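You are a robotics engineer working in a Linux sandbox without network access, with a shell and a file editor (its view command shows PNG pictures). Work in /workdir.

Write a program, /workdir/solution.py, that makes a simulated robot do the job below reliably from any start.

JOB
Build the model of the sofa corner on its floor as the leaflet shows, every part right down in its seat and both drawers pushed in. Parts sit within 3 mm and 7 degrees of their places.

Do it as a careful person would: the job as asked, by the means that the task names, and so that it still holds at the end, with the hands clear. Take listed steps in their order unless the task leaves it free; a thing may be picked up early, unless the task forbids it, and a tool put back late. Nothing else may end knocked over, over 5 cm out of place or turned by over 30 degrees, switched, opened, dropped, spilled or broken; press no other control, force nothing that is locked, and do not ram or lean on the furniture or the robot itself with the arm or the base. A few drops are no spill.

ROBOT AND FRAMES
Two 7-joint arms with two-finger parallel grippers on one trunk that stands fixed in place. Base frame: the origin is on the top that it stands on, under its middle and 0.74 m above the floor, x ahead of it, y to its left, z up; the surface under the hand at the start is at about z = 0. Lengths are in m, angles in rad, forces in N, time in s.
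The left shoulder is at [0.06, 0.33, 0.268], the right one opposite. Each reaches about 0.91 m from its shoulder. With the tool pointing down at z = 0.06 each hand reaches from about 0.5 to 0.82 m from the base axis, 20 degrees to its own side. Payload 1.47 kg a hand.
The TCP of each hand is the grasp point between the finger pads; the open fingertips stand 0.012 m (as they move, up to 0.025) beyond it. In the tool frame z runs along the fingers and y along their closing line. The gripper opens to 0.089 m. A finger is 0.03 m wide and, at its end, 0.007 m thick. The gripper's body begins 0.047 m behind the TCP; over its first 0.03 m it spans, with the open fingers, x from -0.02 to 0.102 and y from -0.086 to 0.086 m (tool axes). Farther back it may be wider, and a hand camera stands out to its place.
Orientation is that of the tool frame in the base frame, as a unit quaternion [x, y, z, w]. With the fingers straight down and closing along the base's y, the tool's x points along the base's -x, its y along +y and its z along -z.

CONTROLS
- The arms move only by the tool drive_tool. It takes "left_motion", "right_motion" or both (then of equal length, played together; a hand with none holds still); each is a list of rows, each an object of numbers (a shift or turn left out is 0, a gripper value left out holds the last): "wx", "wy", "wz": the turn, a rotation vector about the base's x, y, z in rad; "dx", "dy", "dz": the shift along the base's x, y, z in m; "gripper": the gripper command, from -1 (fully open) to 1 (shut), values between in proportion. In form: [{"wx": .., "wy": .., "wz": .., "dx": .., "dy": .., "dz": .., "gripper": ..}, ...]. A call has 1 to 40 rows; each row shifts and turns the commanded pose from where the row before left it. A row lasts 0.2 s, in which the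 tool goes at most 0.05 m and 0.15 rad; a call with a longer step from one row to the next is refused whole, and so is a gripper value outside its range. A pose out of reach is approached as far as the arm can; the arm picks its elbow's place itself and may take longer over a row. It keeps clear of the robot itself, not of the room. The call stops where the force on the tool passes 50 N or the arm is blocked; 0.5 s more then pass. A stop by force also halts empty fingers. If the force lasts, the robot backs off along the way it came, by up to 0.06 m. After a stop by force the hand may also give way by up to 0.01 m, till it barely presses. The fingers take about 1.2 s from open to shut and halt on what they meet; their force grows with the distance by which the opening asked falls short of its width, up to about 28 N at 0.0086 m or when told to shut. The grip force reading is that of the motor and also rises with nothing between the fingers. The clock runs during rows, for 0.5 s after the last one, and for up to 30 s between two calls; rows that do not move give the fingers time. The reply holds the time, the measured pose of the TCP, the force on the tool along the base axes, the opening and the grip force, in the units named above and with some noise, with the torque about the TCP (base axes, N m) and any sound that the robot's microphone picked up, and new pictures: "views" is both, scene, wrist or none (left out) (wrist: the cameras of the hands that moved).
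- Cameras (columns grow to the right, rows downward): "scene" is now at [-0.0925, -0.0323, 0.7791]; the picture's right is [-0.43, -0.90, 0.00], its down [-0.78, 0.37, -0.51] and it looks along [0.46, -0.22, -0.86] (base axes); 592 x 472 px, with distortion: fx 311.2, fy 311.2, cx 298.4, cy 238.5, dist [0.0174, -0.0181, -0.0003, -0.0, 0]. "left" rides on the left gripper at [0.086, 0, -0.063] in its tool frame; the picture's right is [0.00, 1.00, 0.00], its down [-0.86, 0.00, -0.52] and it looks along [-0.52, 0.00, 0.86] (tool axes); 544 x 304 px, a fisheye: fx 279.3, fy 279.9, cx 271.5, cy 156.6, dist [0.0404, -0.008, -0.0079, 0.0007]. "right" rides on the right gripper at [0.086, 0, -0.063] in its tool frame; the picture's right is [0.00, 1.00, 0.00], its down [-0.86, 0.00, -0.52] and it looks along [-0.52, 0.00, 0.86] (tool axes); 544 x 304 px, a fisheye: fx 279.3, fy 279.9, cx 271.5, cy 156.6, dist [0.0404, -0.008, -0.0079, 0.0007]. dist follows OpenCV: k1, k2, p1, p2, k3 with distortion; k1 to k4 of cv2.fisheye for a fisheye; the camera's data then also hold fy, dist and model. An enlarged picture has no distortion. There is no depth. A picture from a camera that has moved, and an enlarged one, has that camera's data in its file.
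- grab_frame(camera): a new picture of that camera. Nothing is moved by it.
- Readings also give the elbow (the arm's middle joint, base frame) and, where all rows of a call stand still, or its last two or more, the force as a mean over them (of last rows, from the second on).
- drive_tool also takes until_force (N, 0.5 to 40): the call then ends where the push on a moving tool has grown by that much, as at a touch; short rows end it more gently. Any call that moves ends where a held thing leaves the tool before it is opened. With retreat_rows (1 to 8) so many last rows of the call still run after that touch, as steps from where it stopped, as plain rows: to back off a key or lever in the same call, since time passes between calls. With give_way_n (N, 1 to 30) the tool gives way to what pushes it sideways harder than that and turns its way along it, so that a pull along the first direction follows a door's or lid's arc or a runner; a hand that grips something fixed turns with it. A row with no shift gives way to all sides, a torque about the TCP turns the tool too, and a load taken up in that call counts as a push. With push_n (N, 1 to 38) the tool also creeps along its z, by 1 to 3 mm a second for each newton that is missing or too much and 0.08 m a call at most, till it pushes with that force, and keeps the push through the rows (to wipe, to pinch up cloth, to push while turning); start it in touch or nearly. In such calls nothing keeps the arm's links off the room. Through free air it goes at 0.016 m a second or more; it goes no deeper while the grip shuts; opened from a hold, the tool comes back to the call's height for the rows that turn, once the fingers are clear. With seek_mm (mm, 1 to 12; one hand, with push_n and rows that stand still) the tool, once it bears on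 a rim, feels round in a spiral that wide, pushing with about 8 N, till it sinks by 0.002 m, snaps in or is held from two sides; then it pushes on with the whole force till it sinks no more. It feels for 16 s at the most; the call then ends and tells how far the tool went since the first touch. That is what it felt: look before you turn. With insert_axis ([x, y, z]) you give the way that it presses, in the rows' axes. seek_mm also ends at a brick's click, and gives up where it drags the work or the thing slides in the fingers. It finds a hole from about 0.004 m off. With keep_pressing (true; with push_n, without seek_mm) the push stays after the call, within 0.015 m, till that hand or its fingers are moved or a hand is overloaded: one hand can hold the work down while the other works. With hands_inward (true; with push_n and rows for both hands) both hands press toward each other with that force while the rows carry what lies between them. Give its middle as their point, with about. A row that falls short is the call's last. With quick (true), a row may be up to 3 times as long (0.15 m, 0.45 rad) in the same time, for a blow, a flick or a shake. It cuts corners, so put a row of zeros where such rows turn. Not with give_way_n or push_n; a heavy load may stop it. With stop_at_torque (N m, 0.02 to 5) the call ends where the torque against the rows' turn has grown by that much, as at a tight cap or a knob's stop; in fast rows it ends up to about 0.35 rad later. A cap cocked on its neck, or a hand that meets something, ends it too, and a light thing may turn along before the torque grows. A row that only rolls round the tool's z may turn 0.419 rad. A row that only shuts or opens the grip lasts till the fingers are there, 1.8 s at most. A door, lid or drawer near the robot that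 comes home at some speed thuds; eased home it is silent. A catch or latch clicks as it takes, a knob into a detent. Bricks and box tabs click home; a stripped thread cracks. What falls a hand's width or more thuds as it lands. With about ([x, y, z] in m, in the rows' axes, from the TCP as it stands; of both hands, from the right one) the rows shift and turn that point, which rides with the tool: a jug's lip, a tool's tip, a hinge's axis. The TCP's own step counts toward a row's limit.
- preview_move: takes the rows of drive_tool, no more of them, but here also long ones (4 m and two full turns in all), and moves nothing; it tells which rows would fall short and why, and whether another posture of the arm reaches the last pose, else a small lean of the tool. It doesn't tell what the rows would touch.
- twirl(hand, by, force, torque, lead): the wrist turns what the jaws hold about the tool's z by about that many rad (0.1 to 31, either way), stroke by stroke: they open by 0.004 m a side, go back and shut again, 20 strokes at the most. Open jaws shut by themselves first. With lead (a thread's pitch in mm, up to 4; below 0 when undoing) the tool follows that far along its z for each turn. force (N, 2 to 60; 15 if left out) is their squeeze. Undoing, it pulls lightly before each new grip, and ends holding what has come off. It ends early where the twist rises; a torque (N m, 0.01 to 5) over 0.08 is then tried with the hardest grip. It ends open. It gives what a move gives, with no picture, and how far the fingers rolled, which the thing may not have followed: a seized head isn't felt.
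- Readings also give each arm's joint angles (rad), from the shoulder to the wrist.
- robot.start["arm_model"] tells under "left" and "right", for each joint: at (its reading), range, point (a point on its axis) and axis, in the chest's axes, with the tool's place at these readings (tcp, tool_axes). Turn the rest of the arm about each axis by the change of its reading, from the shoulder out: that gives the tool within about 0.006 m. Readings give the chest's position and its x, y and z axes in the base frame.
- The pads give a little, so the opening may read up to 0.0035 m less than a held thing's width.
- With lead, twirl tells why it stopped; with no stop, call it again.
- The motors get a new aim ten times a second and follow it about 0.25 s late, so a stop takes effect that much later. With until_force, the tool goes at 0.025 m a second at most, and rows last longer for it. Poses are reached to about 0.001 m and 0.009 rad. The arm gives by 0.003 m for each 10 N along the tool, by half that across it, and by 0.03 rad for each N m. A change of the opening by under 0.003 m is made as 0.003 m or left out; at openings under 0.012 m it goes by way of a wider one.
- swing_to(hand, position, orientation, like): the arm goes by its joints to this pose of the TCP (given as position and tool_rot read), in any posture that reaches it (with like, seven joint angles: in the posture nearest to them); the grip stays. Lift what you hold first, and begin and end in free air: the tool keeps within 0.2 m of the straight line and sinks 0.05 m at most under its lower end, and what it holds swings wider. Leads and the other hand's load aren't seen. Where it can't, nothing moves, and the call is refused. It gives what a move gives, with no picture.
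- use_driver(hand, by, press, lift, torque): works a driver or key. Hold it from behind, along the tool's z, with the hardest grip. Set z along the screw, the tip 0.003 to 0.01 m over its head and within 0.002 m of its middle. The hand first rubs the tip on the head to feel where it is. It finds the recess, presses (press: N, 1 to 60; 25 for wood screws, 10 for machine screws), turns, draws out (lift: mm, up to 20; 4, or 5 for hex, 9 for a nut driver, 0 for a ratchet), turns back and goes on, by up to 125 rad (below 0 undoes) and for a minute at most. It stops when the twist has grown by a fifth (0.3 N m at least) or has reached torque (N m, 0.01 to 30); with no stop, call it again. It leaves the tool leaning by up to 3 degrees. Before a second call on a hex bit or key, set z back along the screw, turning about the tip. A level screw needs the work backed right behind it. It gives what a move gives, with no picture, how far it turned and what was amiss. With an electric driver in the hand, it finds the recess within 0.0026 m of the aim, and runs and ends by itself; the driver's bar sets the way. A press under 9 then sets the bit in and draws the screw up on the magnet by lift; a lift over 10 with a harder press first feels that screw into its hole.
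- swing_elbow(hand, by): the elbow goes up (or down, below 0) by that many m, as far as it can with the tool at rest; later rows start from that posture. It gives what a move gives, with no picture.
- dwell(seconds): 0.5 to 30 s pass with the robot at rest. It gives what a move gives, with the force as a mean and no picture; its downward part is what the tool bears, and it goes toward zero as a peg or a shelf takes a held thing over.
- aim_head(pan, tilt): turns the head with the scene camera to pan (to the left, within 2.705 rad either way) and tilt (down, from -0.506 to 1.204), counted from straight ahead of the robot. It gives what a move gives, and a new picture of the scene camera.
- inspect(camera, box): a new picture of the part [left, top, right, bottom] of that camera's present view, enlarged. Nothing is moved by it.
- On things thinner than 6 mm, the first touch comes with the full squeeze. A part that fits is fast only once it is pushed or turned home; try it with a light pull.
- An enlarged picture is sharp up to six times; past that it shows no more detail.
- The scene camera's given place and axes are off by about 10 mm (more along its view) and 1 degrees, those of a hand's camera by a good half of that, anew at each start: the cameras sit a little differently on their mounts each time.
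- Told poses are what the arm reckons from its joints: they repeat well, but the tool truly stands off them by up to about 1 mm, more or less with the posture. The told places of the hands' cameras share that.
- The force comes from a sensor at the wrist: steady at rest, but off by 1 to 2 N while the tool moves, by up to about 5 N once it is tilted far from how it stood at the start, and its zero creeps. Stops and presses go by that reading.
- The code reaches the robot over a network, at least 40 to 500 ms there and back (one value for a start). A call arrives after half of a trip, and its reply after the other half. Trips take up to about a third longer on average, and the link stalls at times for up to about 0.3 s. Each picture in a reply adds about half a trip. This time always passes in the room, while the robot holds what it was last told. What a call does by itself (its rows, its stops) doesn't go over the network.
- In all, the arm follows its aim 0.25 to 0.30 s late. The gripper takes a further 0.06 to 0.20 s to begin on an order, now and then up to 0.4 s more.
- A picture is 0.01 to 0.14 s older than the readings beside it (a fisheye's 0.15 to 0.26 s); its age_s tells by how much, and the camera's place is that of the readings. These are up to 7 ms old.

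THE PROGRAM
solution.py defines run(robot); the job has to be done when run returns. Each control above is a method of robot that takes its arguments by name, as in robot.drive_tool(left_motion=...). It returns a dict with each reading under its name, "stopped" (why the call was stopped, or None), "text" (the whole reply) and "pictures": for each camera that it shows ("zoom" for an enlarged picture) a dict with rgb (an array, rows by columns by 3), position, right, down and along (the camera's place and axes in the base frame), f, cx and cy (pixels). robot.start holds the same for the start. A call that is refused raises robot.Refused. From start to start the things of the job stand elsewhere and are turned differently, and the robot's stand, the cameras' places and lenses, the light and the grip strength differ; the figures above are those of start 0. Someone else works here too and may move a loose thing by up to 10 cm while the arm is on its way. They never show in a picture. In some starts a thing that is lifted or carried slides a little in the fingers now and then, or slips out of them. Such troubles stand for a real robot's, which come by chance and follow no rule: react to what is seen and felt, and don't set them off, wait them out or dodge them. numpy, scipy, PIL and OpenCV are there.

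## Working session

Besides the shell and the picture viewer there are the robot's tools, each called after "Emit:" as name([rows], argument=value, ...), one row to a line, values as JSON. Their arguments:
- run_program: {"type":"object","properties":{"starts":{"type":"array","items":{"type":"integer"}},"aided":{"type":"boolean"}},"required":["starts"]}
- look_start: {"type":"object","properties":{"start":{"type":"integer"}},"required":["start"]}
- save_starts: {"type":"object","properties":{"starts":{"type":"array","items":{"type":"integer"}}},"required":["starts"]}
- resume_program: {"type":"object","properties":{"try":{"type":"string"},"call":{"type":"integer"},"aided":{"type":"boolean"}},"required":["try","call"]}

Start 0 reads:
time_s: 0.0
left_position: [0.3878, -0.053, 0.2777]
left_tool_rot: [0.0, 1.0, 0.0, 0.0]
left_ft_force: [0.0, 0.0, 0.0]
left_ft_torque: [0.0, 0.0, 0.0]
left_finger_gap: 0.0888
left_grip_force: 0.1
left_joint angles: [0.78, 0.089, 0.086, 1.792, -0.007, 1.262, -2.274]
left_elbow: [0.112, 0.2719, 0.555]
right_position: [0.0686, -0.7304, 0.2982]
right_tool_rot: [0.0, 1.0, 0.0, 0.0]
right_ft_force: [0.0, 0.0, 0.0]
right_ft_torque: [0.0, 0.0, 0.0]
right_finger_gap: 0.0888
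right_grip_force: 0.1
right_joint angles: [-1.487, -0.265, -0.056, 2.114, -0.016, 1.293, 1.606]
right_elbow: [0.0551, -0.3039, 0.5649]
chest position: [-0.0001, -0.0001, 0.268]
chest axes: [[1.0, 0.0004, 0.0], [-0.0004, 1.0, 0.0], [0.0, 0.0, 1.0]]
head pan, tilt: [-0.445, 1.038]
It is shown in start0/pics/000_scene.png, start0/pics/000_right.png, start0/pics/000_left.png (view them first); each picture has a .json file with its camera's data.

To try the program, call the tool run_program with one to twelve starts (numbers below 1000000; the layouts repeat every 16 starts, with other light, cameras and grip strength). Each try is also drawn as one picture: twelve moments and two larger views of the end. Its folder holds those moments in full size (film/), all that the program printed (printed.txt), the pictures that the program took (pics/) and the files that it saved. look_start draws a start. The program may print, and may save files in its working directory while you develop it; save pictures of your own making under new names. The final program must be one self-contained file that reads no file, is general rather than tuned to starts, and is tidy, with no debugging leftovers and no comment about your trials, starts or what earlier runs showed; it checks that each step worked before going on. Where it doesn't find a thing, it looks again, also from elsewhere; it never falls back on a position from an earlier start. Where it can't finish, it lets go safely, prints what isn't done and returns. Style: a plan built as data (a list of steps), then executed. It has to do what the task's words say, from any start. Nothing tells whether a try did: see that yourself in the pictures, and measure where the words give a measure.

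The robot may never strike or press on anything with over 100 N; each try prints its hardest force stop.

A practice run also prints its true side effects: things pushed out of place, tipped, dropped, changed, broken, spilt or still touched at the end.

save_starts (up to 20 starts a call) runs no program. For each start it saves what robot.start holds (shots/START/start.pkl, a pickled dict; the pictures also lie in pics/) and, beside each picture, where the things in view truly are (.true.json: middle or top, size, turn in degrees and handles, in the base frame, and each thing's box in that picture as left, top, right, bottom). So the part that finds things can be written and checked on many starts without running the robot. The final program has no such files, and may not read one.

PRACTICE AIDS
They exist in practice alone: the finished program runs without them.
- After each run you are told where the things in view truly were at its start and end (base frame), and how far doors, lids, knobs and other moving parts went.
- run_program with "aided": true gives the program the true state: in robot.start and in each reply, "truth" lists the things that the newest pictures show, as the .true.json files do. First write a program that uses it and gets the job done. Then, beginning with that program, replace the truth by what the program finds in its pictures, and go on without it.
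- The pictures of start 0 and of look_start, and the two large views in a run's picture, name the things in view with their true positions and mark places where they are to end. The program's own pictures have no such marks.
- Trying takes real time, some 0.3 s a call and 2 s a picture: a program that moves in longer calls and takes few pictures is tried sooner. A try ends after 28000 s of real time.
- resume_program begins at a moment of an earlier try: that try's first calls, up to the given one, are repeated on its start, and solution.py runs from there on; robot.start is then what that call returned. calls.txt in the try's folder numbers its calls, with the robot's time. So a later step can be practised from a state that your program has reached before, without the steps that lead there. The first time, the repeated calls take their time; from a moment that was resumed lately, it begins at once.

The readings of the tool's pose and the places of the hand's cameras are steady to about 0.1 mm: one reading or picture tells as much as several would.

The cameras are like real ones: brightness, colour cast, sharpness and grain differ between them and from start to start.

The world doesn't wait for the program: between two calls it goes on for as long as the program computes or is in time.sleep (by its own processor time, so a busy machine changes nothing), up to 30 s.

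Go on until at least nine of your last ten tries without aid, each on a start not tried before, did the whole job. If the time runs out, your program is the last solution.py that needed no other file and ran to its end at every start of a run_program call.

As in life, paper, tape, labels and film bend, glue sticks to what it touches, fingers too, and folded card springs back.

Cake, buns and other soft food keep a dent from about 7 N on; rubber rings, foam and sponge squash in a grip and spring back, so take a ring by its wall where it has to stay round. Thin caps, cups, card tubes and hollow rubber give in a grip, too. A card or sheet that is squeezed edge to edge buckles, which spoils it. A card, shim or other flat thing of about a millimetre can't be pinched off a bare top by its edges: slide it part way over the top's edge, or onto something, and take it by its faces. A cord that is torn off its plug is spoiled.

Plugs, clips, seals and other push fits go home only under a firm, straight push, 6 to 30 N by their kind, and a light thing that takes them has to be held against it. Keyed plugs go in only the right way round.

```bash
cd /workdir && ls -laR . | head -50 && cat start0/pics/*.json && nproc && free -g && python3 -c "import sys, cv2, numpy, scipy; print(sys.version, cv2.__version__, numpy.__version__, scipy.__version__)"; pip list 2>/dev/null
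```

```text
.:
total 16
drwxr-xr-x  4 agent agent 4096 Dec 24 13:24 .
drwxr-xr-x 22 root  root  4096 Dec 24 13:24 ..
drwxr-xr-x  2 agent agent 4096 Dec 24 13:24 pics
drwxr-xr-x  3 agent agent 4096 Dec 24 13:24 start0

./pics:
total 8
drwxr-xr-x 2 agent agent 4096 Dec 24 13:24 .
drwxr-xr-x 4 agent agent 4096 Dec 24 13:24 ..

./start0:
total 12
drwxr-xr-x 3 agent agent 4096 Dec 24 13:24 .
drwxr-xr-x 4 agent agent 4096 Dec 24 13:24 ..
drwxr-xr-x 2 agent agent 4096 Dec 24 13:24 pics

./start0/pics:
total 884
drwxr-xr-x 2 agent agent   4096 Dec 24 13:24 .
drwxr-xr-x 3 agent agent   4096 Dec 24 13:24 ..
-rw-r--r-- 1 agent agent    270 Jan  1  1970 000_left.json
-rw-r--r-- 1 agent agent 262983 Jan  1  1970 000_left.png
-rw-r--r-- 1 agent agent    270 Jan  1  1970 000_right.json
-rw-r--r-- 1 agent agent 243953 Jan  1  1970 000_right.png
-rw-r--r-- 1 agent agent    277 Jan  1  1970 000_scene.json
-rw-r--r-- 1 agent agent 371681 Jan  1  1970 000_scene.png
{"position": [0.3012, -0.0532, 0.3408], "right": [0.0005, 1.0, -0.0003], "down": [0.856, -0.0002, 0.517], "along": [0.517, -0.0004, -0.856], "f": 279.3, "cx": 271.5, "cy": 156.6, "fy": 279.9, "dist": [0.0404, -0.008, -0.0079, 0.0007], "model": "fisheye", "age_s": 0.213}{"position": [-0.0173, -0.73, 0.3612], "right": [-0.0006, 1.0, 0.0008], "down": [0.8557, 0.0001, 0.5175], "along": [0.5175, 0.001, -0.8557], "f": 279.3, "cx": 271.5, "cy": 156.6, "fy": 279.9, "dist": [0.0404, -0.008, -0.0079, 0.0007], "model": "fisheye", "age_s": 0.237}{"position": [-0.0925, -0.0323, 0.7791], "right": [-0.4302, -0.9027, 0.0], "down": [-0.7782, 0.3708, -0.5069], "along": [0.4576, -0.2181, -0.862], "f": 311.2, "cx": 298.4, "cy": 238.5, "fy": 311.2, "dist": [0.0174, -0.0181, -0.0003, -0.0, 0], "model": "radial", "age_s": 0.103}2
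               total        used        free      shared  buff/cache   available
Mem:               3           0           3           0           0           3
Swap:              0           0           0
3.13.15 (main, Aug  5 2026, 12:25:43) [GCC 15.3.0] 4.12.0 2.3.5 1.16.1
```

View /workdir/start0/pics/000_scene.png

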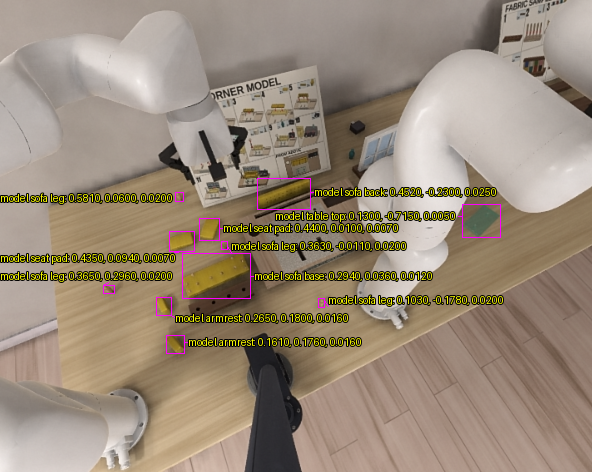

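View /workdir/start0/pics/000_right.png

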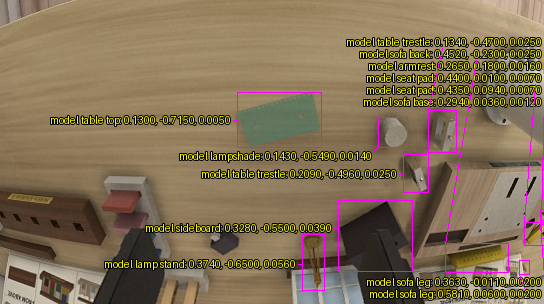

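View /workdir/start0/pics/000_left.png

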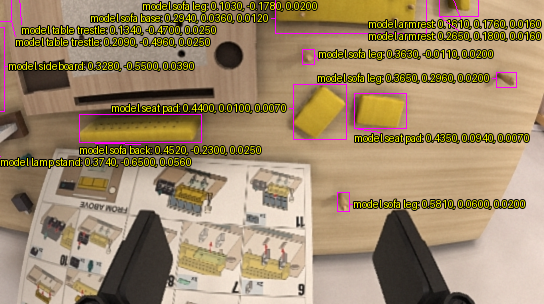

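Emit:
save_starts(starts=[0,1,2,3,4,5,6,7,8,9,10,11,12,13,14,15])

```text
shots/0: start.pkl, pics/000_scene.true.json, pics/000_right.true.json, pics/000_left.true.json
shots/1: start.pkl, pics/000_scene.true.json, pics/000_right.true.json, pics/000_left.true.json
shots/2: start.pkl, pics/000_scene.true.json, pics/000_right.true.json, pics/000_left.true.json
shots/3: start.pkl, pics/000_scene.true.json, pics/000_right.true.json, pics/000_left.true.json
shots/4: start.pkl, pics/000_scene.true.json, pics/000_right.true.json, pics/000_left.true.json
shots/5: start.pkl, pics/000_scene.true.json, pics/000_right.true.json, pics/000_left.true.json
shots/6: start.pkl, pics/000_scene.true.json, pics/000_right.true.json, pics/000_left.true.json
shots/7: start.pkl, pics/000_scene.true.json, pics/000_right.true.json, pics/000_left.true.json
shots/8: start.pkl, pics/000_scene.true.json, pics/000_right.true.json, pics/000_left.true.json
shots/9: start.pkl, pics/000_scene.true.json, pics/000_right.true.json, pics/000_left.true.json
shots/10: start.pkl, pics/000_scene.true.json, pics/000_right.true.json, pics/000_left.true.json
shots/11: start.pkl, pics/000_scene.true.json, pics/000_right.true.json, pics/000_left.true.json
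shots/12: start.pkl, pics/000_scene.true.json, pics/000_right.true.json, pics/000_left.true.json
shots/13: start.pkl, pics/000_scene.true.json, pics/000_right.true.json, pics/000_left.true.json
shots/14: start.pkl, pics/000_scene.true.json, pics/000_right.true.json, pics/000_left.true.json
shots/15: start.pkl, pics/000_scene.true.json, pics/000_right.true.json, pics/000_left.true.json
```

Emit:
look_start(start=1)

```text
time_s: 0.0
left_position: [0.4629, -0.0034, 0.2879]
left_tool_rot: [0.0, 1.0, 0.0, 0.0]
left_ft_force: [0.0, 0.0, 0.0]
left_ft_torque: [0.0, 0.0, 0.0]
left_finger_gap: 0.0888
left_grip_force: 0.2
left_joint angles: [0.553, 0.154, 0.15, 1.684, -0.024, 1.306, -2.433]
left_elbow: [0.1381, 0.273, 0.5501]
right_position: [0.5499, -0.3305, 0.2882]
right_tool_rot: [0.001, 1.0, 0.0, 0.001]
right_ft_force: [0.0, 0.0, 0.0]
right_ft_torque: [0.0, 0.0, 0.0]
right_finger_gap: 0.0888
right_grip_force: 0.0
right_joint angles: [1.81, -0.607, -1.463, 1.789, -0.609, 1.452, -2.688]
right_elbow: [0.149, -0.476, 0.512]
chest position: [-0.0, 0.0, 0.2681]
chest axes: [[1.0, 0.0, 0.0], [0.0, 1.0, 0.0], [0.0, 0.0, 1.0]]
head pan, tilt: [-0.335, 1.072]
pictures: runs/002_start1/pics/000_scene.png, runs/002_start1/pics/000_right.png, runs/002_start1/pics/000_left.png
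```

```bash
cd /workdir && ls -R shots/0 runs; for f in shots/0/pics/*.true.json; do echo $f; cat $f; echo; done; python3 -c "
import pickle
d=pickle.load(open('shots/0/start.pkl','rb'))
for k,v in d.items():
    if k=='pictures':
        for c,p in v.items(): print(c,{a:(b if a!='rgb' else b.shape) for a,b in p.items()})
    else: print(k,':',v)
"
```

```text
runs:
002_start1

runs/002_start1:
pics

runs/002_start1/pics:
000_left.json
000_left.png
000_right.json
000_right.png
000_scene.json
000_scene.png

shots/0:
pics
start.pkl

shots/0/pics:
000_left.json
000_left.png
000_left.true.json
000_right.json
000_right.png
000_right.true.json
000_scene.json
000_scene.png
000_scene.true.json
shots/0/pics/000_left.true.json
{"time_s": 0.0, "things": [{"name": "model sofa leg", "centre": [0.103, -0.178, 0.02], "size": [0.013, 0.013, 0.039], "yaw": -41.0, "tilt": 0, "foot_top_z": [0.0, 0.039], "box": [142, -159, 177, -133]}, {"name": "model sofa leg", "centre": [0.363, -0.011, 0.02], "size": [0.013, 0.013, 0.039], "yaw": -155.0, "tilt": 0, "foot_top_z": [0.0, 0.039], "box": [302, 49, 314, 64]}, {"name": "model sofa leg", "centre": [0.365, 0.296, 0.02], "size": [0.013, 0.013, 0.039], "yaw": -65.0, "tilt": 0, "foot_top_z": [0.0, 0.039], "box": [496, 72, 516, 87]}, {"name": "model sofa leg", "centre": [0.581, 0.06, 0.02], "size": [0.013, 0.013, 0.039], "yaw": -95.0, "tilt": 0, "foot_top_z": [0.0, 0.039], "box": [337, 192, 349, 211]}, {"name": "model sofa base", "centre": [0.294, 0.036, 0.012], "size": [0.168, 0.058, 0.024], "yaw": -88.0, "tilt": 0, "foot_top_z": [0.0, 0.024], "box": [275, -33, 426, 33]}, {"name": "model seat pad", "centre": [0.435, 0.094, 0.007], "size": [0.064, 0.041, 0.014], "yaw": -94.0, "tilt": 0, "foot_top_z": [0.0, 0.014], "box": [354, 93, 406, 128]}, {"name":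 "model armrest", "centre": [0.161, 0.176, 0.016], "size": [0.017, 0.041, 0.032], "yaw": -69.0, "tilt": 0, "foot_top_z": [0.0, 0.032], "box": [434, -109, 486, -54]}, {"name": "model seat pad", "centre": [0.44, 0.01, 0.007], "size": [0.064, 0.041, 0.014], "yaw": -35.0, "tilt": 0, "foot_top_z": [0.0, 0.014], "box": [293, 84, 346, 139]}, {"name": "model armrest", "centre": [0.265, 0.18, 0.016], "size": [0.017, 0.041, 0.032], "yaw": -81.0, "tilt": 0, "foot_top_z": [0.0, 0.032], "box": [439, -29, 478, 16]}, {"name": "model sofa back", "centre": [0.452, -0.23, 0.025], "size": [0.168, 0.015, 0.05], "yaw": -90.0, "tilt": 0, "foot_top_z": [0.0, 0.05], "box": [79, 114, 201, 142]}, {"name": "model table trestle", "centre": [0.134, -0.47, 0.025], "size": [0.012, 0.048, 0.05], "yaw": -86.0, "tilt": 0, "foot_top_z": [0.0, 0.05], "box": [-14, -74, 17, -33]}, {"name": "model table trestle", "centre": [0.209, -0.496, 0.025], "size": [0.012, 0.048, 0.05], "yaw": -58.0, "tilt": 0, "foot_top_z": [0.0, 0.05], "box": [-33, -38, 11, 21]}, {"name": "model table top", "centre": [0.13, -0.715, 0.005], "size": [0.104, 0.054, 0.009], "yaw": -74.0, "tilt": 0, "foot_top_z": [0.0, 0.009]}, {"name": "model lamp stand", "centre": [0.374, -0.65, 0.056], "size": [0.032, 0.032, 0.112], "yaw": 41.0, "tilt": 0, "foot_top_z": [0.0, 0.112], "box": [-51, 97, -29, 112]}, {"name": "model lampshade", "centre": [0.143, -0.549, 0.014], "size": [0.035, 0.035, 0.027], "yaw": 105.0, "tilt": 0, "foot_top_z": [0.0, 0.027]}, {"name": "model sideboard", "centre": [0.328, -0.55, 0.039], "size": [0.1, 0.04, 0.078], "yaw": 128.0, "tilt": 0, "foot_top_z": [0.0, 0.078], "box": [-51, 27, 4, 111]}]}
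shots/0/pics/000_right.true.json
{"time_s": 0.0, "things": [{"name": "model sofa leg", "centre": [0.103, -0.178, 0.02], "size": [0.013, 0.013, 0.039], "yaw": -41.0, "tilt": 0, "foot_top_z": [0.0, 0.039]}, {"name": "model sofa leg", "centre": [0.363, -0.011, 0.02], "size": [0.013, 0.013, 0.039], "yaw": -155.0, "tilt": 0, "foot_top_z": [0.0, 0.039], "box": [540, 209, 552, 224]}, {"name": "model sofa leg", "centre": [0.365, 0.296, 0.02], "size": [0.013, 0.013, 0.039], "yaw": -65.0, "tilt": 0, "foot_top_z": [0.0, 0.039]}, {"name": "model sofa leg", "centre": [0.581, 0.06, 0.02], "size": [0.013, 0.013, 0.039], "yaw": -95.0, "tilt": 0, "foot_top_z": [0.0, 0.039], "box": [519, 260, 529, 274]}, {"name": "model sofa base", "centre": [0.294, 0.036, 0.012], "size": [0.168, 0.058, 0.024], "yaw": -88.0, "tilt": 0, "foot_top_z": [0.0, 0.024], "box": [546, 179, 583, 206]}, {"name": "model seat pad", "centre": [0.435, 0.094, 0.007], "size": [0.064, 0.041, 0.014], "yaw": -94.0, "tilt": 0, "foot_top_z": [0.0, 0.014], "box": [541, 220, 560, 238]}, {"name": "model armrest", "centre": [0.161, 0.176, 0.016], "size": [0.017, 0.041, 0.032], "yaw": -69.0, "tilt": 0, "foot_top_z": [0.0, 0.032]}, {"name": "model seat pad", "centre": [0.44, 0.01, 0.007], "size": [0.064, 0.041, 0.014], "yaw": -35.0, "tilt": 0, "foot_top_z": [0.0, 0.014], "box": [524, 222, 546, 245]}, {"name": "model armrest", "centre": [0.265, 0.18, 0.016], "size": [0.017, 0.041, 0.032], "yaw": -81.0, "tilt": 0, "foot_top_z": [0.0, 0.032], "box": [584, 172, 596, 191]}, {"name": "model sofa back", "centre": [0.452, -0.23, 0.025], "size": [0.168, 0.015, 0.05], "yaw": -90.0, "tilt": 0, "foot_top_z": [0.0, 0.05], "box": [445, 243, 508, 272]}, {"name": "model table trestle", "centre": [0.134, -0.47, 0.025], "size": [0.012, 0.048, 0.05],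 "yaw": -86.0, "tilt": 0, "foot_top_z": [0.0, 0.05], "box": [428, 110, 456, 152]}, {"name": "model table trestle", "centre": [0.209, -0.496, 0.025], "size": [0.012, 0.048, 0.05], "yaw": -58.0, "tilt": 0, "foot_top_z": [0.0, 0.05], "box": [403, 154, 428, 192]}, {"name": "model table top", "centre": [0.13, -0.715, 0.005], "size": [0.104, 0.054, 0.009], "yaw": -74.0, "tilt": 0, "foot_top_z": [0.0, 0.009], "box": [237, 92, 321, 147]}, {"name": "model lamp stand", "centre": [0.374, -0.65, 0.056], "size": [0.032, 0.032, 0.112], "yaw": 41.0, "tilt": 0, "foot_top_z": [0.0, 0.112], "box": [302, 234, 324, 290]}, {"name": "model lampshade", "centre": [0.143, -0.549, 0.014], "size": [0.035, 0.035, 0.027], "yaw": 105.0, "tilt": 0, "foot_top_z": [0.0, 0.027], "box": [378, 117, 407, 147]}, {"name": "model sideboard", "centre": [0.328, -0.55, 0.039], "size": [0.1, 0.04, 0.078], "yaw": 128.0, "tilt": 0, "foot_top_z": [0.0, 0.078], "box": [338, 200, 412, 271]}]}
shots/0/pics/000_scene.true.json
{"time_s": 0.0, "things": [{"name": "model sofa leg", "centre": [0.103, -0.178, 0.02], "size": [0.013, 0.013, 0.039], "yaw": -41.0, "tilt": 0, "foot_top_z": [0.0, 0.039], "box": [318, 298, 324, 307]}, {"name": "model sofa leg", "centre": [0.363, -0.011, 0.02], "size": [0.013, 0.013, 0.039], "yaw": -155.0, "tilt": 0, "foot_top_z": [0.0, 0.039], "box": [221, 241, 227, 249]}, {"name": "model sofa leg", "centre": [0.365, 0.296, 0.02], "size": [0.013, 0.013, 0.039], "yaw": -65.0, "tilt": 0, "foot_top_z": [0.0, 0.039], "box": [103, 285, 114, 293]}, {"name": "model sofa leg", "centre": [0.581, 0.06, 0.02], "size": [0.013, 0.013, 0.039], "yaw": -95.0, "tilt": 0, "foot_top_z": [0.0, 0.039], "box": [175, 192, 183, 201]}, {"name": "model sofa base", "centre": [0.294, 0.036, 0.012], "size": [0.168, 0.058, 0.024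], "yaw": -88.0, "tilt": 0, "foot_top_z": [0.0, 0.024], "box": [182, 253, 250, 298]}, {"name": "model seat pad", "centre": [0.435, 0.094, 0.007], "size": [0.064, 0.041, 0.014], "yaw": -94.0, "tilt": 0, "foot_top_z": [0.0, 0.014], "box": [169, 231, 194, 251]}, {"name": "model armrest", "centre": [0.161, 0.176, 0.016], "size": [0.017, 0.041, 0.032], "yaw": -69.0, "tilt": 0, "foot_top_z": [0.0, 0.032], "box": [166, 335, 184, 353]}, {"name": "model seat pad", "centre": [0.44, 0.01, 0.007], "size": [0.064, 0.041, 0.014], "yaw": -35.0, "tilt": 0, "foot_top_z": [0.0, 0.014], "box": [199, 218, 219, 240]}, {"name": "model armrest", "centre": [0.265, 0.18, 0.016], "size": [0.017, 0.041, 0.032], "yaw": -81.0, "tilt": 0, "foot_top_z": [0.0, 0.032], "box": [156, 297, 171, 315]}, {"name": "model sofa back", "centre": [0.452, -0.23, 0.025], "size": [0.168, 0.015, 0.05], "yaw": -90.0, "tilt": 0, "foot_top_z": [0.0, 0.05], "box": [257, 178, 310, 209]}, {"name": "model table trestle", "centre": [0.134, -0.47, 0.025], "size": [0.012, 0.048, 0.05], "yaw": -86.0, "tilt": 0, "foot_top_z": [0.0, 0.05]}, {"name": "model table trestle", "centre": [0.209, -0.496, 0.025], "size": [0.012, 0.048, 0.05], "yaw": -58.0, "tilt": 0, "foot_top_z": [0.0, 0.05]}, {"name": "model table top", "centre": [0.13, -0.715, 0.005], "size": [0.104, 0.054, 0.009], "yaw": -74.0, "tilt": 0, "foot_top_z": [0.0, 0.009], "box": [462, 204, 500, 237]}, {"name": "model lamp stand", "centre": [0.374, -0.65, 0.056], "size": [0.032, 0.032, 0.112], "yaw": 41.0, "tilt": 0, "foot_top_z": [0.0, 0.112]}, {"name": "model lampshade", "centre": [0.143, -0.549, 0.014], "size": [0.035, 0.035, 0.027], "yaw": 105.0, "tilt": 0, "foot_top_z": [0.0, 0.027]}, {"name": "model sideboard", "centre": [0.328, -0.55, 0.039], "size": [0.1, 0.04, 0.078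], "yaw": 128.0, "tilt": 0, "foot_top_z": [0.0, 0.078]}]}
stopped : None
text : time_s: 0.0
left_position: [0.3878, -0.053, 0.2777]
left_tool_rot: [0.0, 1.0, 0.0, 0.0]
left_ft_force: [0.0, 0.0, 0.0]
left_ft_torque: [0.0, 0.0, 0.0]
left_finger_gap: 0.0888
left_grip_force: 0.1
left_joint angles: [0.78, 0.089, 0.086, 1.792, -0.007, 1.262, -2.274]
left_elbow: [0.112, 0.2719, 0.555]
right_position: [0.0686, -0.7304, 0.2982]
right_tool_rot: [0.0, 1.0, 0.0, 0.0]
right_ft_force: [0.0, 0.0, 0.0]
right_ft_torque: [0.0, 0.0, 0.0]
right_finger_gap: 0.0888
right_grip_force: 0.1
right_joint angles: [-1.487, -0.265, -0.056, 2.114, -0.016, 1.293, 1.606]
right_elbow: [0.0551, -0.3039, 0.5649]
chest position: [-0.0001, -0.0001, 0.268]
chest axes: [[1.0, 0.0004, 0.0], [-0.0004, 1.0, 0.0], [0.0, 0.0, 1.0]]
head pan, tilt: [-0.445, 1.038]
time_s : 0.0
left_position : [0.3878, -0.053, 0.2777]
left_tool_rot : [0.0, 1.0, 0.0, 0.0]
left_ft_force : [0.0, 0.0, 0.0]
left_ft_torque : [0.0, 0.0, 0.0]
left_finger_gap : 0.0888
left_grip_force : 0.1
left_joint angles : [0.78, 0.089, 0.086, 1.792, -0.007, 1.262, -2.274]
left_elbow : [0.112, 0.2719, 0.555]
right_position : [0.0686, -0.7304, 0.2982]
right_tool_rot : [0.0, 1.0, 0.0, 0.0]
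right_ft_force : [0.0, 0.0, 0.0]
right_ft_torque : [0.0, 0.0, 0.0]
right_finger_gap : 0.0888
right_grip_force : 0.1
right_joint angles : [-1.487, -0.265, -0.056, 2.114, -0.016, 1.293, 1.606]
right_elbow : [0.0551, -0.3039, 0.5649]
chest position : [-0.0001, -0.0001, 0.268]
chest axes : [[1.0, 0.0004, 0.0], [-0.0004, 1.0, 0.0], [0.0, 0.0, 1.0]]
head pan, tilt : [-0.445, 1.038]
scene {'position': array([-0.0925, -0.0323,  0.7791]), 'right': array([-0.4302, -0.9027,  0.    ]), 'down': array([-0.7782,  0.3708, -0.5069]), 'along': array([ 0.4576, -0.2181, -0.862 ]), 'f': 311.2, 'cx': 298.4, 'cy': 238.5, 'fy': 311.2, 'dist': array([ 0.0174, -0.0181, -0.0003, -0.    ,  0.    ]), 'model': 'radial', 'age_s': 0.103, 'rgb': (472, 592, 3)}
right {'position': array([-0.0173, -0.73  ,  0.3612]), 'right': array([-6.e-04,  1.e+00,  8.e-04]), 'down': array([8.557e-01, 1.000e-04, 5.175e-01]), 'along': array([ 0.5175,  0.001 , -0.8557]), 'f': 279.3, 'cx': 271.5, 'cy': 156.6, 'fy': 279.9, 'dist': array([ 0.0404, -0.008 , -0.0079,  0.0007]), 'model': 'fisheye', 'age_s': 0.237, 'rgb': (304, 544, 3)}
left {'position': array([ 0.3012, -0.0532,  0.3408]), 'right': array([ 5.e-04,  1.e+00, -3.e-04]), 'down': array([ 8.56e-01, -2.00e-04,  5.17e-01]), 'along': array([ 5.17e-01, -4.00e-04, -8.56e-01]), 'f': 279.3, 'cx': 271.5, 'cy': 156.6, 'fy': 279.9, 'dist': array([ 0.0404, -0.008 , -0.0079,  0.0007]), 'model': 'fisheye', 'age_s': 0.213, 'rgb': (304, 544, 3)}
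arm_model : {'left': {'at': [0.78016, 0.08901, 0.08604, 1.79158, -0.00733, 1.261, -2.27416], 'range': [[-3.05433, 3.05433], [-2.02458, 2.05949], [-3.05433, 3.05433], [-0.05236, 3.15905], [-3.05433, 3.05433], [-1.65806, 3.10669], [-3.05433, 3.05433]], 'point': [[0.06, 0.33, 0.0], [0.06, 0.33, 0.0], [0.0785, 0.3117, 0.2919], [0.1124, 0.2718, 0.2872], [0.3389, 0.0052, 0.2567], [0.3389, 0.0052, 0.2567], [0.3879, -0.0529, 0.1597]], 'axis': [[0.0, 0.0, -1.0], [0.7034, 0.7108, 0.0], [-0.0632, 0.0626, -0.996], [0.7617, 0.6479, -0.0076], [-0.6154, 0.727, 0.3047], [0.7631, 0.6463, -0.0007], [0.0005, 0.0006, 1.0]], 'slides': [False, False, False, False, False, False, False], 'tcp': [0.3879, -0.0529, 0.0099], 'tool_axes': [[-1.0, 0.0007, 0.0005], [0.0007, 1.0, -0.0006], [-0.0005, -0.0006, -1.0]]}, 'right': {'at': [-1.4865, -0.26529, -0.05585, 2.11377, -0.01518, 1.29329, 1.605], 'range': [[-3.05433, 3.05433], [-2.02458, 2.05949], [-3.05433, 3.05433], [-0.05236, 3.15905], [-3.05433, 3.05433], [-1.65806, 3.10669], [-3.05433, 3.05433]], 'point': [[0.06, -0.33, 0.0], [0.06, -0.33, 0.0], [0.0535, -0.2534, 0.2828], [0.0549, -0.3041, 0.2965], [0.0658, -0.6545, 0.2771], [0.0658, -0.6545, 0.2771], [0.0684, -0.7305, 0.18]], 'axis': [[0.0, 0.0, 1.0], [0.9964, 0.0843, 0.0], [-0.0221, 0.2613, 0.965], [0.9994, 0.0304, 0.0146], [0.0333, -0.961, -0.2744], [0.9994, 0.0346, 0.0], [0.0, 0.0004, -1.0]], 'slides': [False, False, False, False, False, False, False], 'tcp': [0.0684, -0.7304, 0.0302], 'tool_axes': [[-1.0, -0.0004, 0.0], [-0.0004, 1.0, 0.0004], [0.0, 0.0004, -1.0]]}}
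```

View /workdir/runs/002_start1/pics/000_scene.png

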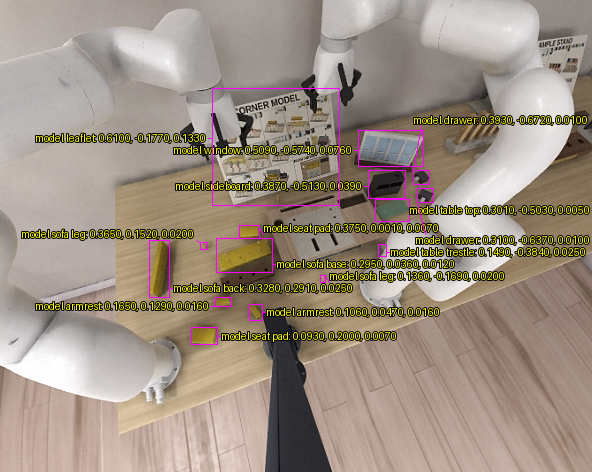

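```bash
cd /workdir && python3 -c "
import json,glob,pickle
for s in range(16):
    seen={}
    for f in sorted(glob.glob(f'shots/{s}/pics/*.true.json')):
        j=json.load(open(f))
        for t in j['things']:
            seen[(t['name'],tuple(t['centre']))]=t
    d=pickle.load(open(f'shots/{s}/start.pkl','rb'))
    print('START',s,d['left_position'],d['right_position'],d['head pan, tilt'],d['chest position'], d['pictures']['scene']['position'])
    if s<4:
      for k,t in sorted(seen.items()):
        print('  ',t['name'],t['centre'],t['size'],t['yaw'],t['tilt'],{a:b for a,b in t.items() if a not in ('name','centre','size','yaw','tilt','box','foot_top_z')})
    else: print(len(seen))
"
```

```text
START 0 [0.3878, -0.053, 0.2777] [0.0686, -0.7304, 0.2982] [-0.445, 1.038] [-0.0001, -0.0001, 0.268] [-0.0925 -0.0323  0.7791]
   model armrest [0.161, 0.176, 0.016] [0.017, 0.041, 0.032] -69.0 0 {}
   model armrest [0.265, 0.18, 0.016] [0.017, 0.041, 0.032] -81.0 0 {}
   model lamp stand [0.374, -0.65, 0.056] [0.032, 0.032, 0.112] 41.0 0 {}
   model lampshade [0.143, -0.549, 0.014] [0.035, 0.035, 0.027] 105.0 0 {}
   model seat pad [0.435, 0.094, 0.007] [0.064, 0.041, 0.014] -94.0 0 {}
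   model seat pad [0.44, 0.01, 0.007] [0.064, 0.041, 0.014] -35.0 0 {}
   model sideboard [0.328, -0.55, 0.039] [0.1, 0.04, 0.078] 128.0 0 {}
   model sofa back [0.452, -0.23, 0.025] [0.168, 0.015, 0.05] -90.0 0 {}
   model sofa base [0.294, 0.036, 0.012] [0.168, 0.058, 0.024] -88.0 0 {}
   model sofa leg [0.103, -0.178, 0.02] [0.013, 0.013, 0.039] -41.0 0 {}
   model sofa leg [0.363, -0.011, 0.02] [0.013, 0.013, 0.039] -155.0 0 {}
   model sofa leg [0.365, 0.296, 0.02] [0.013, 0.013, 0.039] -65.0 0 {}
   model sofa leg [0.581, 0.06, 0.02] [0.013, 0.013, 0.039] -95.0 0 {}
   model table top [0.13, -0.715, 0.005] [0.104, 0.054, 0.009] -74.0 0 {}
   model table trestle [0.134, -0.47, 0.025] [0.012, 0.048, 0.05] -86.0 0 {}
   model table trestle [0.209, -0.496, 0.025] [0.012, 0.048, 0.05] -58.0 0 {}
START 1 [0.4629, -0.0034, 0.2879] [0.5499, -0.3305, 0.2882] [-0.335, 1.072] [-0.0, 0.0, 0.2681] [-0.0917 -0.0238  0.7768]
   model armrest [0.106, 0.047, 0.016] [0.017, 0.041, 0.032] -70.0 0 {}
   model armrest [0.165, 0.129, 0.016] [0.017, 0.041, 0.032] -11.0 0 {}
   model drawer [0.31, -0.637, 0.01] [0.043, 0.048, 0.02] -143.0 0 {}
   model drawer [0.393, -0.672, 0.01] [0.043, 0.048, 0.02] -175.0 0 {}
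   model leaflet [0.61, -0.177, 0.133] [0.42, 0.193, 0.265] -88.0 0 {}
   model seat pad [0.093, 0.2, 0.007] [0.064, 0.041, 0.014] 69.0 0 {}
   model seat pad [0.375, 0.001, 0.007] [0.064, 0.041, 0.014] -104.0 0 {}
   model sideboard [0.387, -0.513, 0.039] [0.1, 0.04, 0.078] -97.0 0 {}
   model sofa back [0.328, 0.291, 0.025] [0.168, 0.015, 0.05] -14.0 0 {}
   model sofa base [0.295, 0.036, 0.012] [0.168, 0.058, 0.024] -87.0 0 {}
   model sofa leg [0.136, -0.169, 0.02] [0.013, 0.013, 0.039] 99.0 0 {}
   model sofa leg [0.365, 0.152, 0.02] [0.013, 0.013, 0.039] 170.0 0 {}
   model sofa leg [0.468, -0.131, 0.02] [0.013, 0.013, 0.039] 126.0 0 {}
   model table top [0.301, -0.503, 0.005] [0.104, 0.054, 0.009] 94.0 0 {}
   model table trestle [0.149, -0.384, 0.025] [0.012, 0.048, 0.05] -95.0 0 {}
   model window [0.509, -0.574, 0.076] [0.2, 0.012, 0.139] -120.0 0 {}
START 2 [0.3885, -0.0405, 0.3229] [0.0688, -0.73, 0.2591] [-0.328, 1.089] [-0.0, 0.0, 0.268] [-0.0929 -0.0229  0.7754]
   model armrest [0.153, -0.075, 0.016] [0.017, 0.041, 0.032] -153.0 0 {}
   model armrest [0.397, 0.045, 0.016] [0.017, 0.041, 0.032] -106.0 0 {}
   model lamp stand [0.59, -0.668, 0.056] [0.032, 0.032, 0.112] 77.0 0 {}
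   model lampshade [0.163, -0.623, 0.014] [0.035, 0.035, 0.027] -169.0 0 {}
   model seat pad [0.382, -0.023, 0.007] [0.064, 0.041, 0.014] -175.0 0 {}
   model seat pad [0.549, 0.0, 0.007] [0.064, 0.041, 0.014] 9.0 0 {}
   model sideboard [0.344, -0.514, 0.039] [0.1, 0.04, 0.078] -28.0 0 {}
   model sofa back [0.552, 0.144, 0.025] [0.168, 0.015, 0.05] -161.0 0 {}
   model sofa base [0.3, 0.032, 0.012] [0.168, 0.058, 0.024] -88.0 0 {}
   model sofa leg [0.078, 0.147, 0.02] [0.013, 0.013, 0.039] 157.0 0 {}
   model sofa leg [0.326, 0.184, 0.02] [0.013, 0.013, 0.039] -147.0 0 {}
   model sofa leg [0.338, 0.259, 0.02] [0.013, 0.013, 0.039] 160.0 0 {}
   model sofa leg [0.388, 0.183, 0.02] [0.013, 0.013, 0.039] 52.0 0 {}
   model table top [0.11, -0.51, 0.005] [0.104, 0.054, 0.009] -135.0 0 {}
   model table trestle [0.116, -0.428, 0.025] [0.012, 0.048, 0.05] -94.0 0 {}
   model table trestle [0.215, -0.559, 0.025] [0.012, 0.048, 0.05] -123.0 0 {}
START 3 [0.411, 0.2129, 0.3239] [0.3683, -0.133, 0.3297] [-0.119, 1.075] [-0.0, -0.0, 0.2681] [-0.0885 -0.0085  0.7765]
   model armrest [0.548, 0.323, 0.016] [0.017, 0.041, 0.032] -32.0 0 {}
   model armrest [0.56, 0.263, 0.016] [0.017, 0.041, 0.032] 63.0 0 {}
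   model lamp stand [0.281, -0.48, 0.056] [0.032, 0.032, 0.112] -138.0 0 {}
   model lampshade [0.196, -0.323, 0.014] [0.035, 0.035, 0.027] -139.0 0 {}
   model seat pad [0.382, 0.192, 0.007] [0.064, 0.041, 0.014] 87.0 0 {}
   model seat pad [0.388, 0.433, 0.007] [0.064, 0.041, 0.014] -112.0 0 {}
   model sideboard [0.586, -0.373, 0.039] [0.1, 0.04, 0.078] -85.0 0 {}
   model sofa back [0.478, 0.116, 0.025] [0.168, 0.015, 0.05] 94.0 0 {}
   model sofa base [0.294, 0.256, 0.012] [0.168, 0.058, 0.024] -96.0 0 {}
   model sofa leg [0.079, 0.167, 0.02] [0.013, 0.013, 0.039] 50.0 0 {}
   model sofa leg [0.121, 0.23, 0.02] [0.013, 0.013, 0.039] -71.0 0 {}
   model sofa leg [0.446, 0.23, 0.02] [0.013, 0.013, 0.039] 29.0 0 {}
   model sofa leg [0.449, 0.315, 0.02] [0.013, 0.013, 0.039] 83.0 0 {}
   model table top [0.069, -0.143, 0.005] [0.104, 0.054, 0.009] -85.0 0 {}
   model table trestle [0.16, -0.243, 0.025] [0.012, 0.048, 0.05] -129.0 0 {}
   model table trestle [0.287, -0.282, 0.025] [0.012, 0.048, 0.05] -109.0 0 {}
START 4 [0.3938, 0.2437, 0.3384] [0.3866, -0.0578, 0.3035] [0.108, 1.122] [0.0, -0.0001, 0.268] [-0.0923  0.0074  0.7732]
16
START 5 [0.4622, -0.0026, 0.3335] [0.0686, -0.7304, 0.2854] [-0.435, 1.056] [0.0, 0.0, 0.2679] [-0.0933 -0.031   0.7778]
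16
START 6 [0.4627, -0.0039, 0.3538] [0.0852, -0.7299, 0.3555] [-0.485, 1.028] [0.0, -0.0001, 0.2679] [-0.0929 -0.0354  0.7796]
16
START 7 [0.4162, 0.2023, 0.2844] [0.4232, -0.1873, 0.2937] [-0.058, 1.082] [0.0, 0.0002, 0.268] [-0.0887 -0.0042  0.776 ]
16
START 8 [0.4631, -0.0021, 0.2845] [0.0933, -0.7292, 0.2914] [-0.426, 1.054] [0.0001, -0.0001, 0.2679] [-0.093  -0.0305  0.7779]
16
START 9 [0.4622, -0.0211, 0.2545] [0.0679, -0.7299, 0.3115] [-0.332, 1.065] [0.0, -0.0, 0.268] [-0.0911 -0.0238  0.7773]
16
START 10 [0.462, -0.0248, 0.2885] [0.0684, -0.7306, 0.2883] [-0.513, 1.089] [0.0, 0.0, 0.2679] [-0.0983 -0.0348  0.7755]
16
START 11 [0.4618, -0.0358, 0.2595] [0.0689, -0.7303, 0.25] [-0.459, 1.049] [0.0001, -0.0, 0.2679] [-0.0936 -0.033   0.7784]
16
START 12 [0.3742, 0.1162, 0.3118] [0.3663, -0.1379, 0.3354] [-0.028, 1.087] [-0.0001, -0.0001, 0.2681] [-0.0888 -0.0021  0.7751]
16
START 13 [0.3823, 0.0842, 0.3095] [0.5069, -0.3575, 0.257] [-0.264, 1.098] [0.0001, 0.0, 0.2681] [-0.0923 -0.0183  0.7748]
16
START 14 [0.4536, -0.0896, 0.2624] [0.0687, -0.7304, 0.3554] [-0.452, 1.087] [0.0, 0.0, 0.2679] [-0.0961 -0.0311  0.7756]
16
START 15 [0.4619, 0.0316, 0.2635] [0.4987, -0.4321, 0.3244] [-0.288, 1.145] [0.0001, 0.0001, 0.2678] [-0.0965 -0.0189  0.7717]
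16
```

```bash
cd /workdir && python3 -c "
import cv2,numpy as np
ims=[cv2.imread(f'shots/{s}/pics/000_scene.png') for s in range(16)]
for k in range(4):
    a=ims[4*k:4*k+4]
    cv2.imwrite(f'pics/scenes{k}.png',np.vstack([np.hstack(a[:2]),np.hstack(a[2:])]))
"
```

```text
(no output)
```

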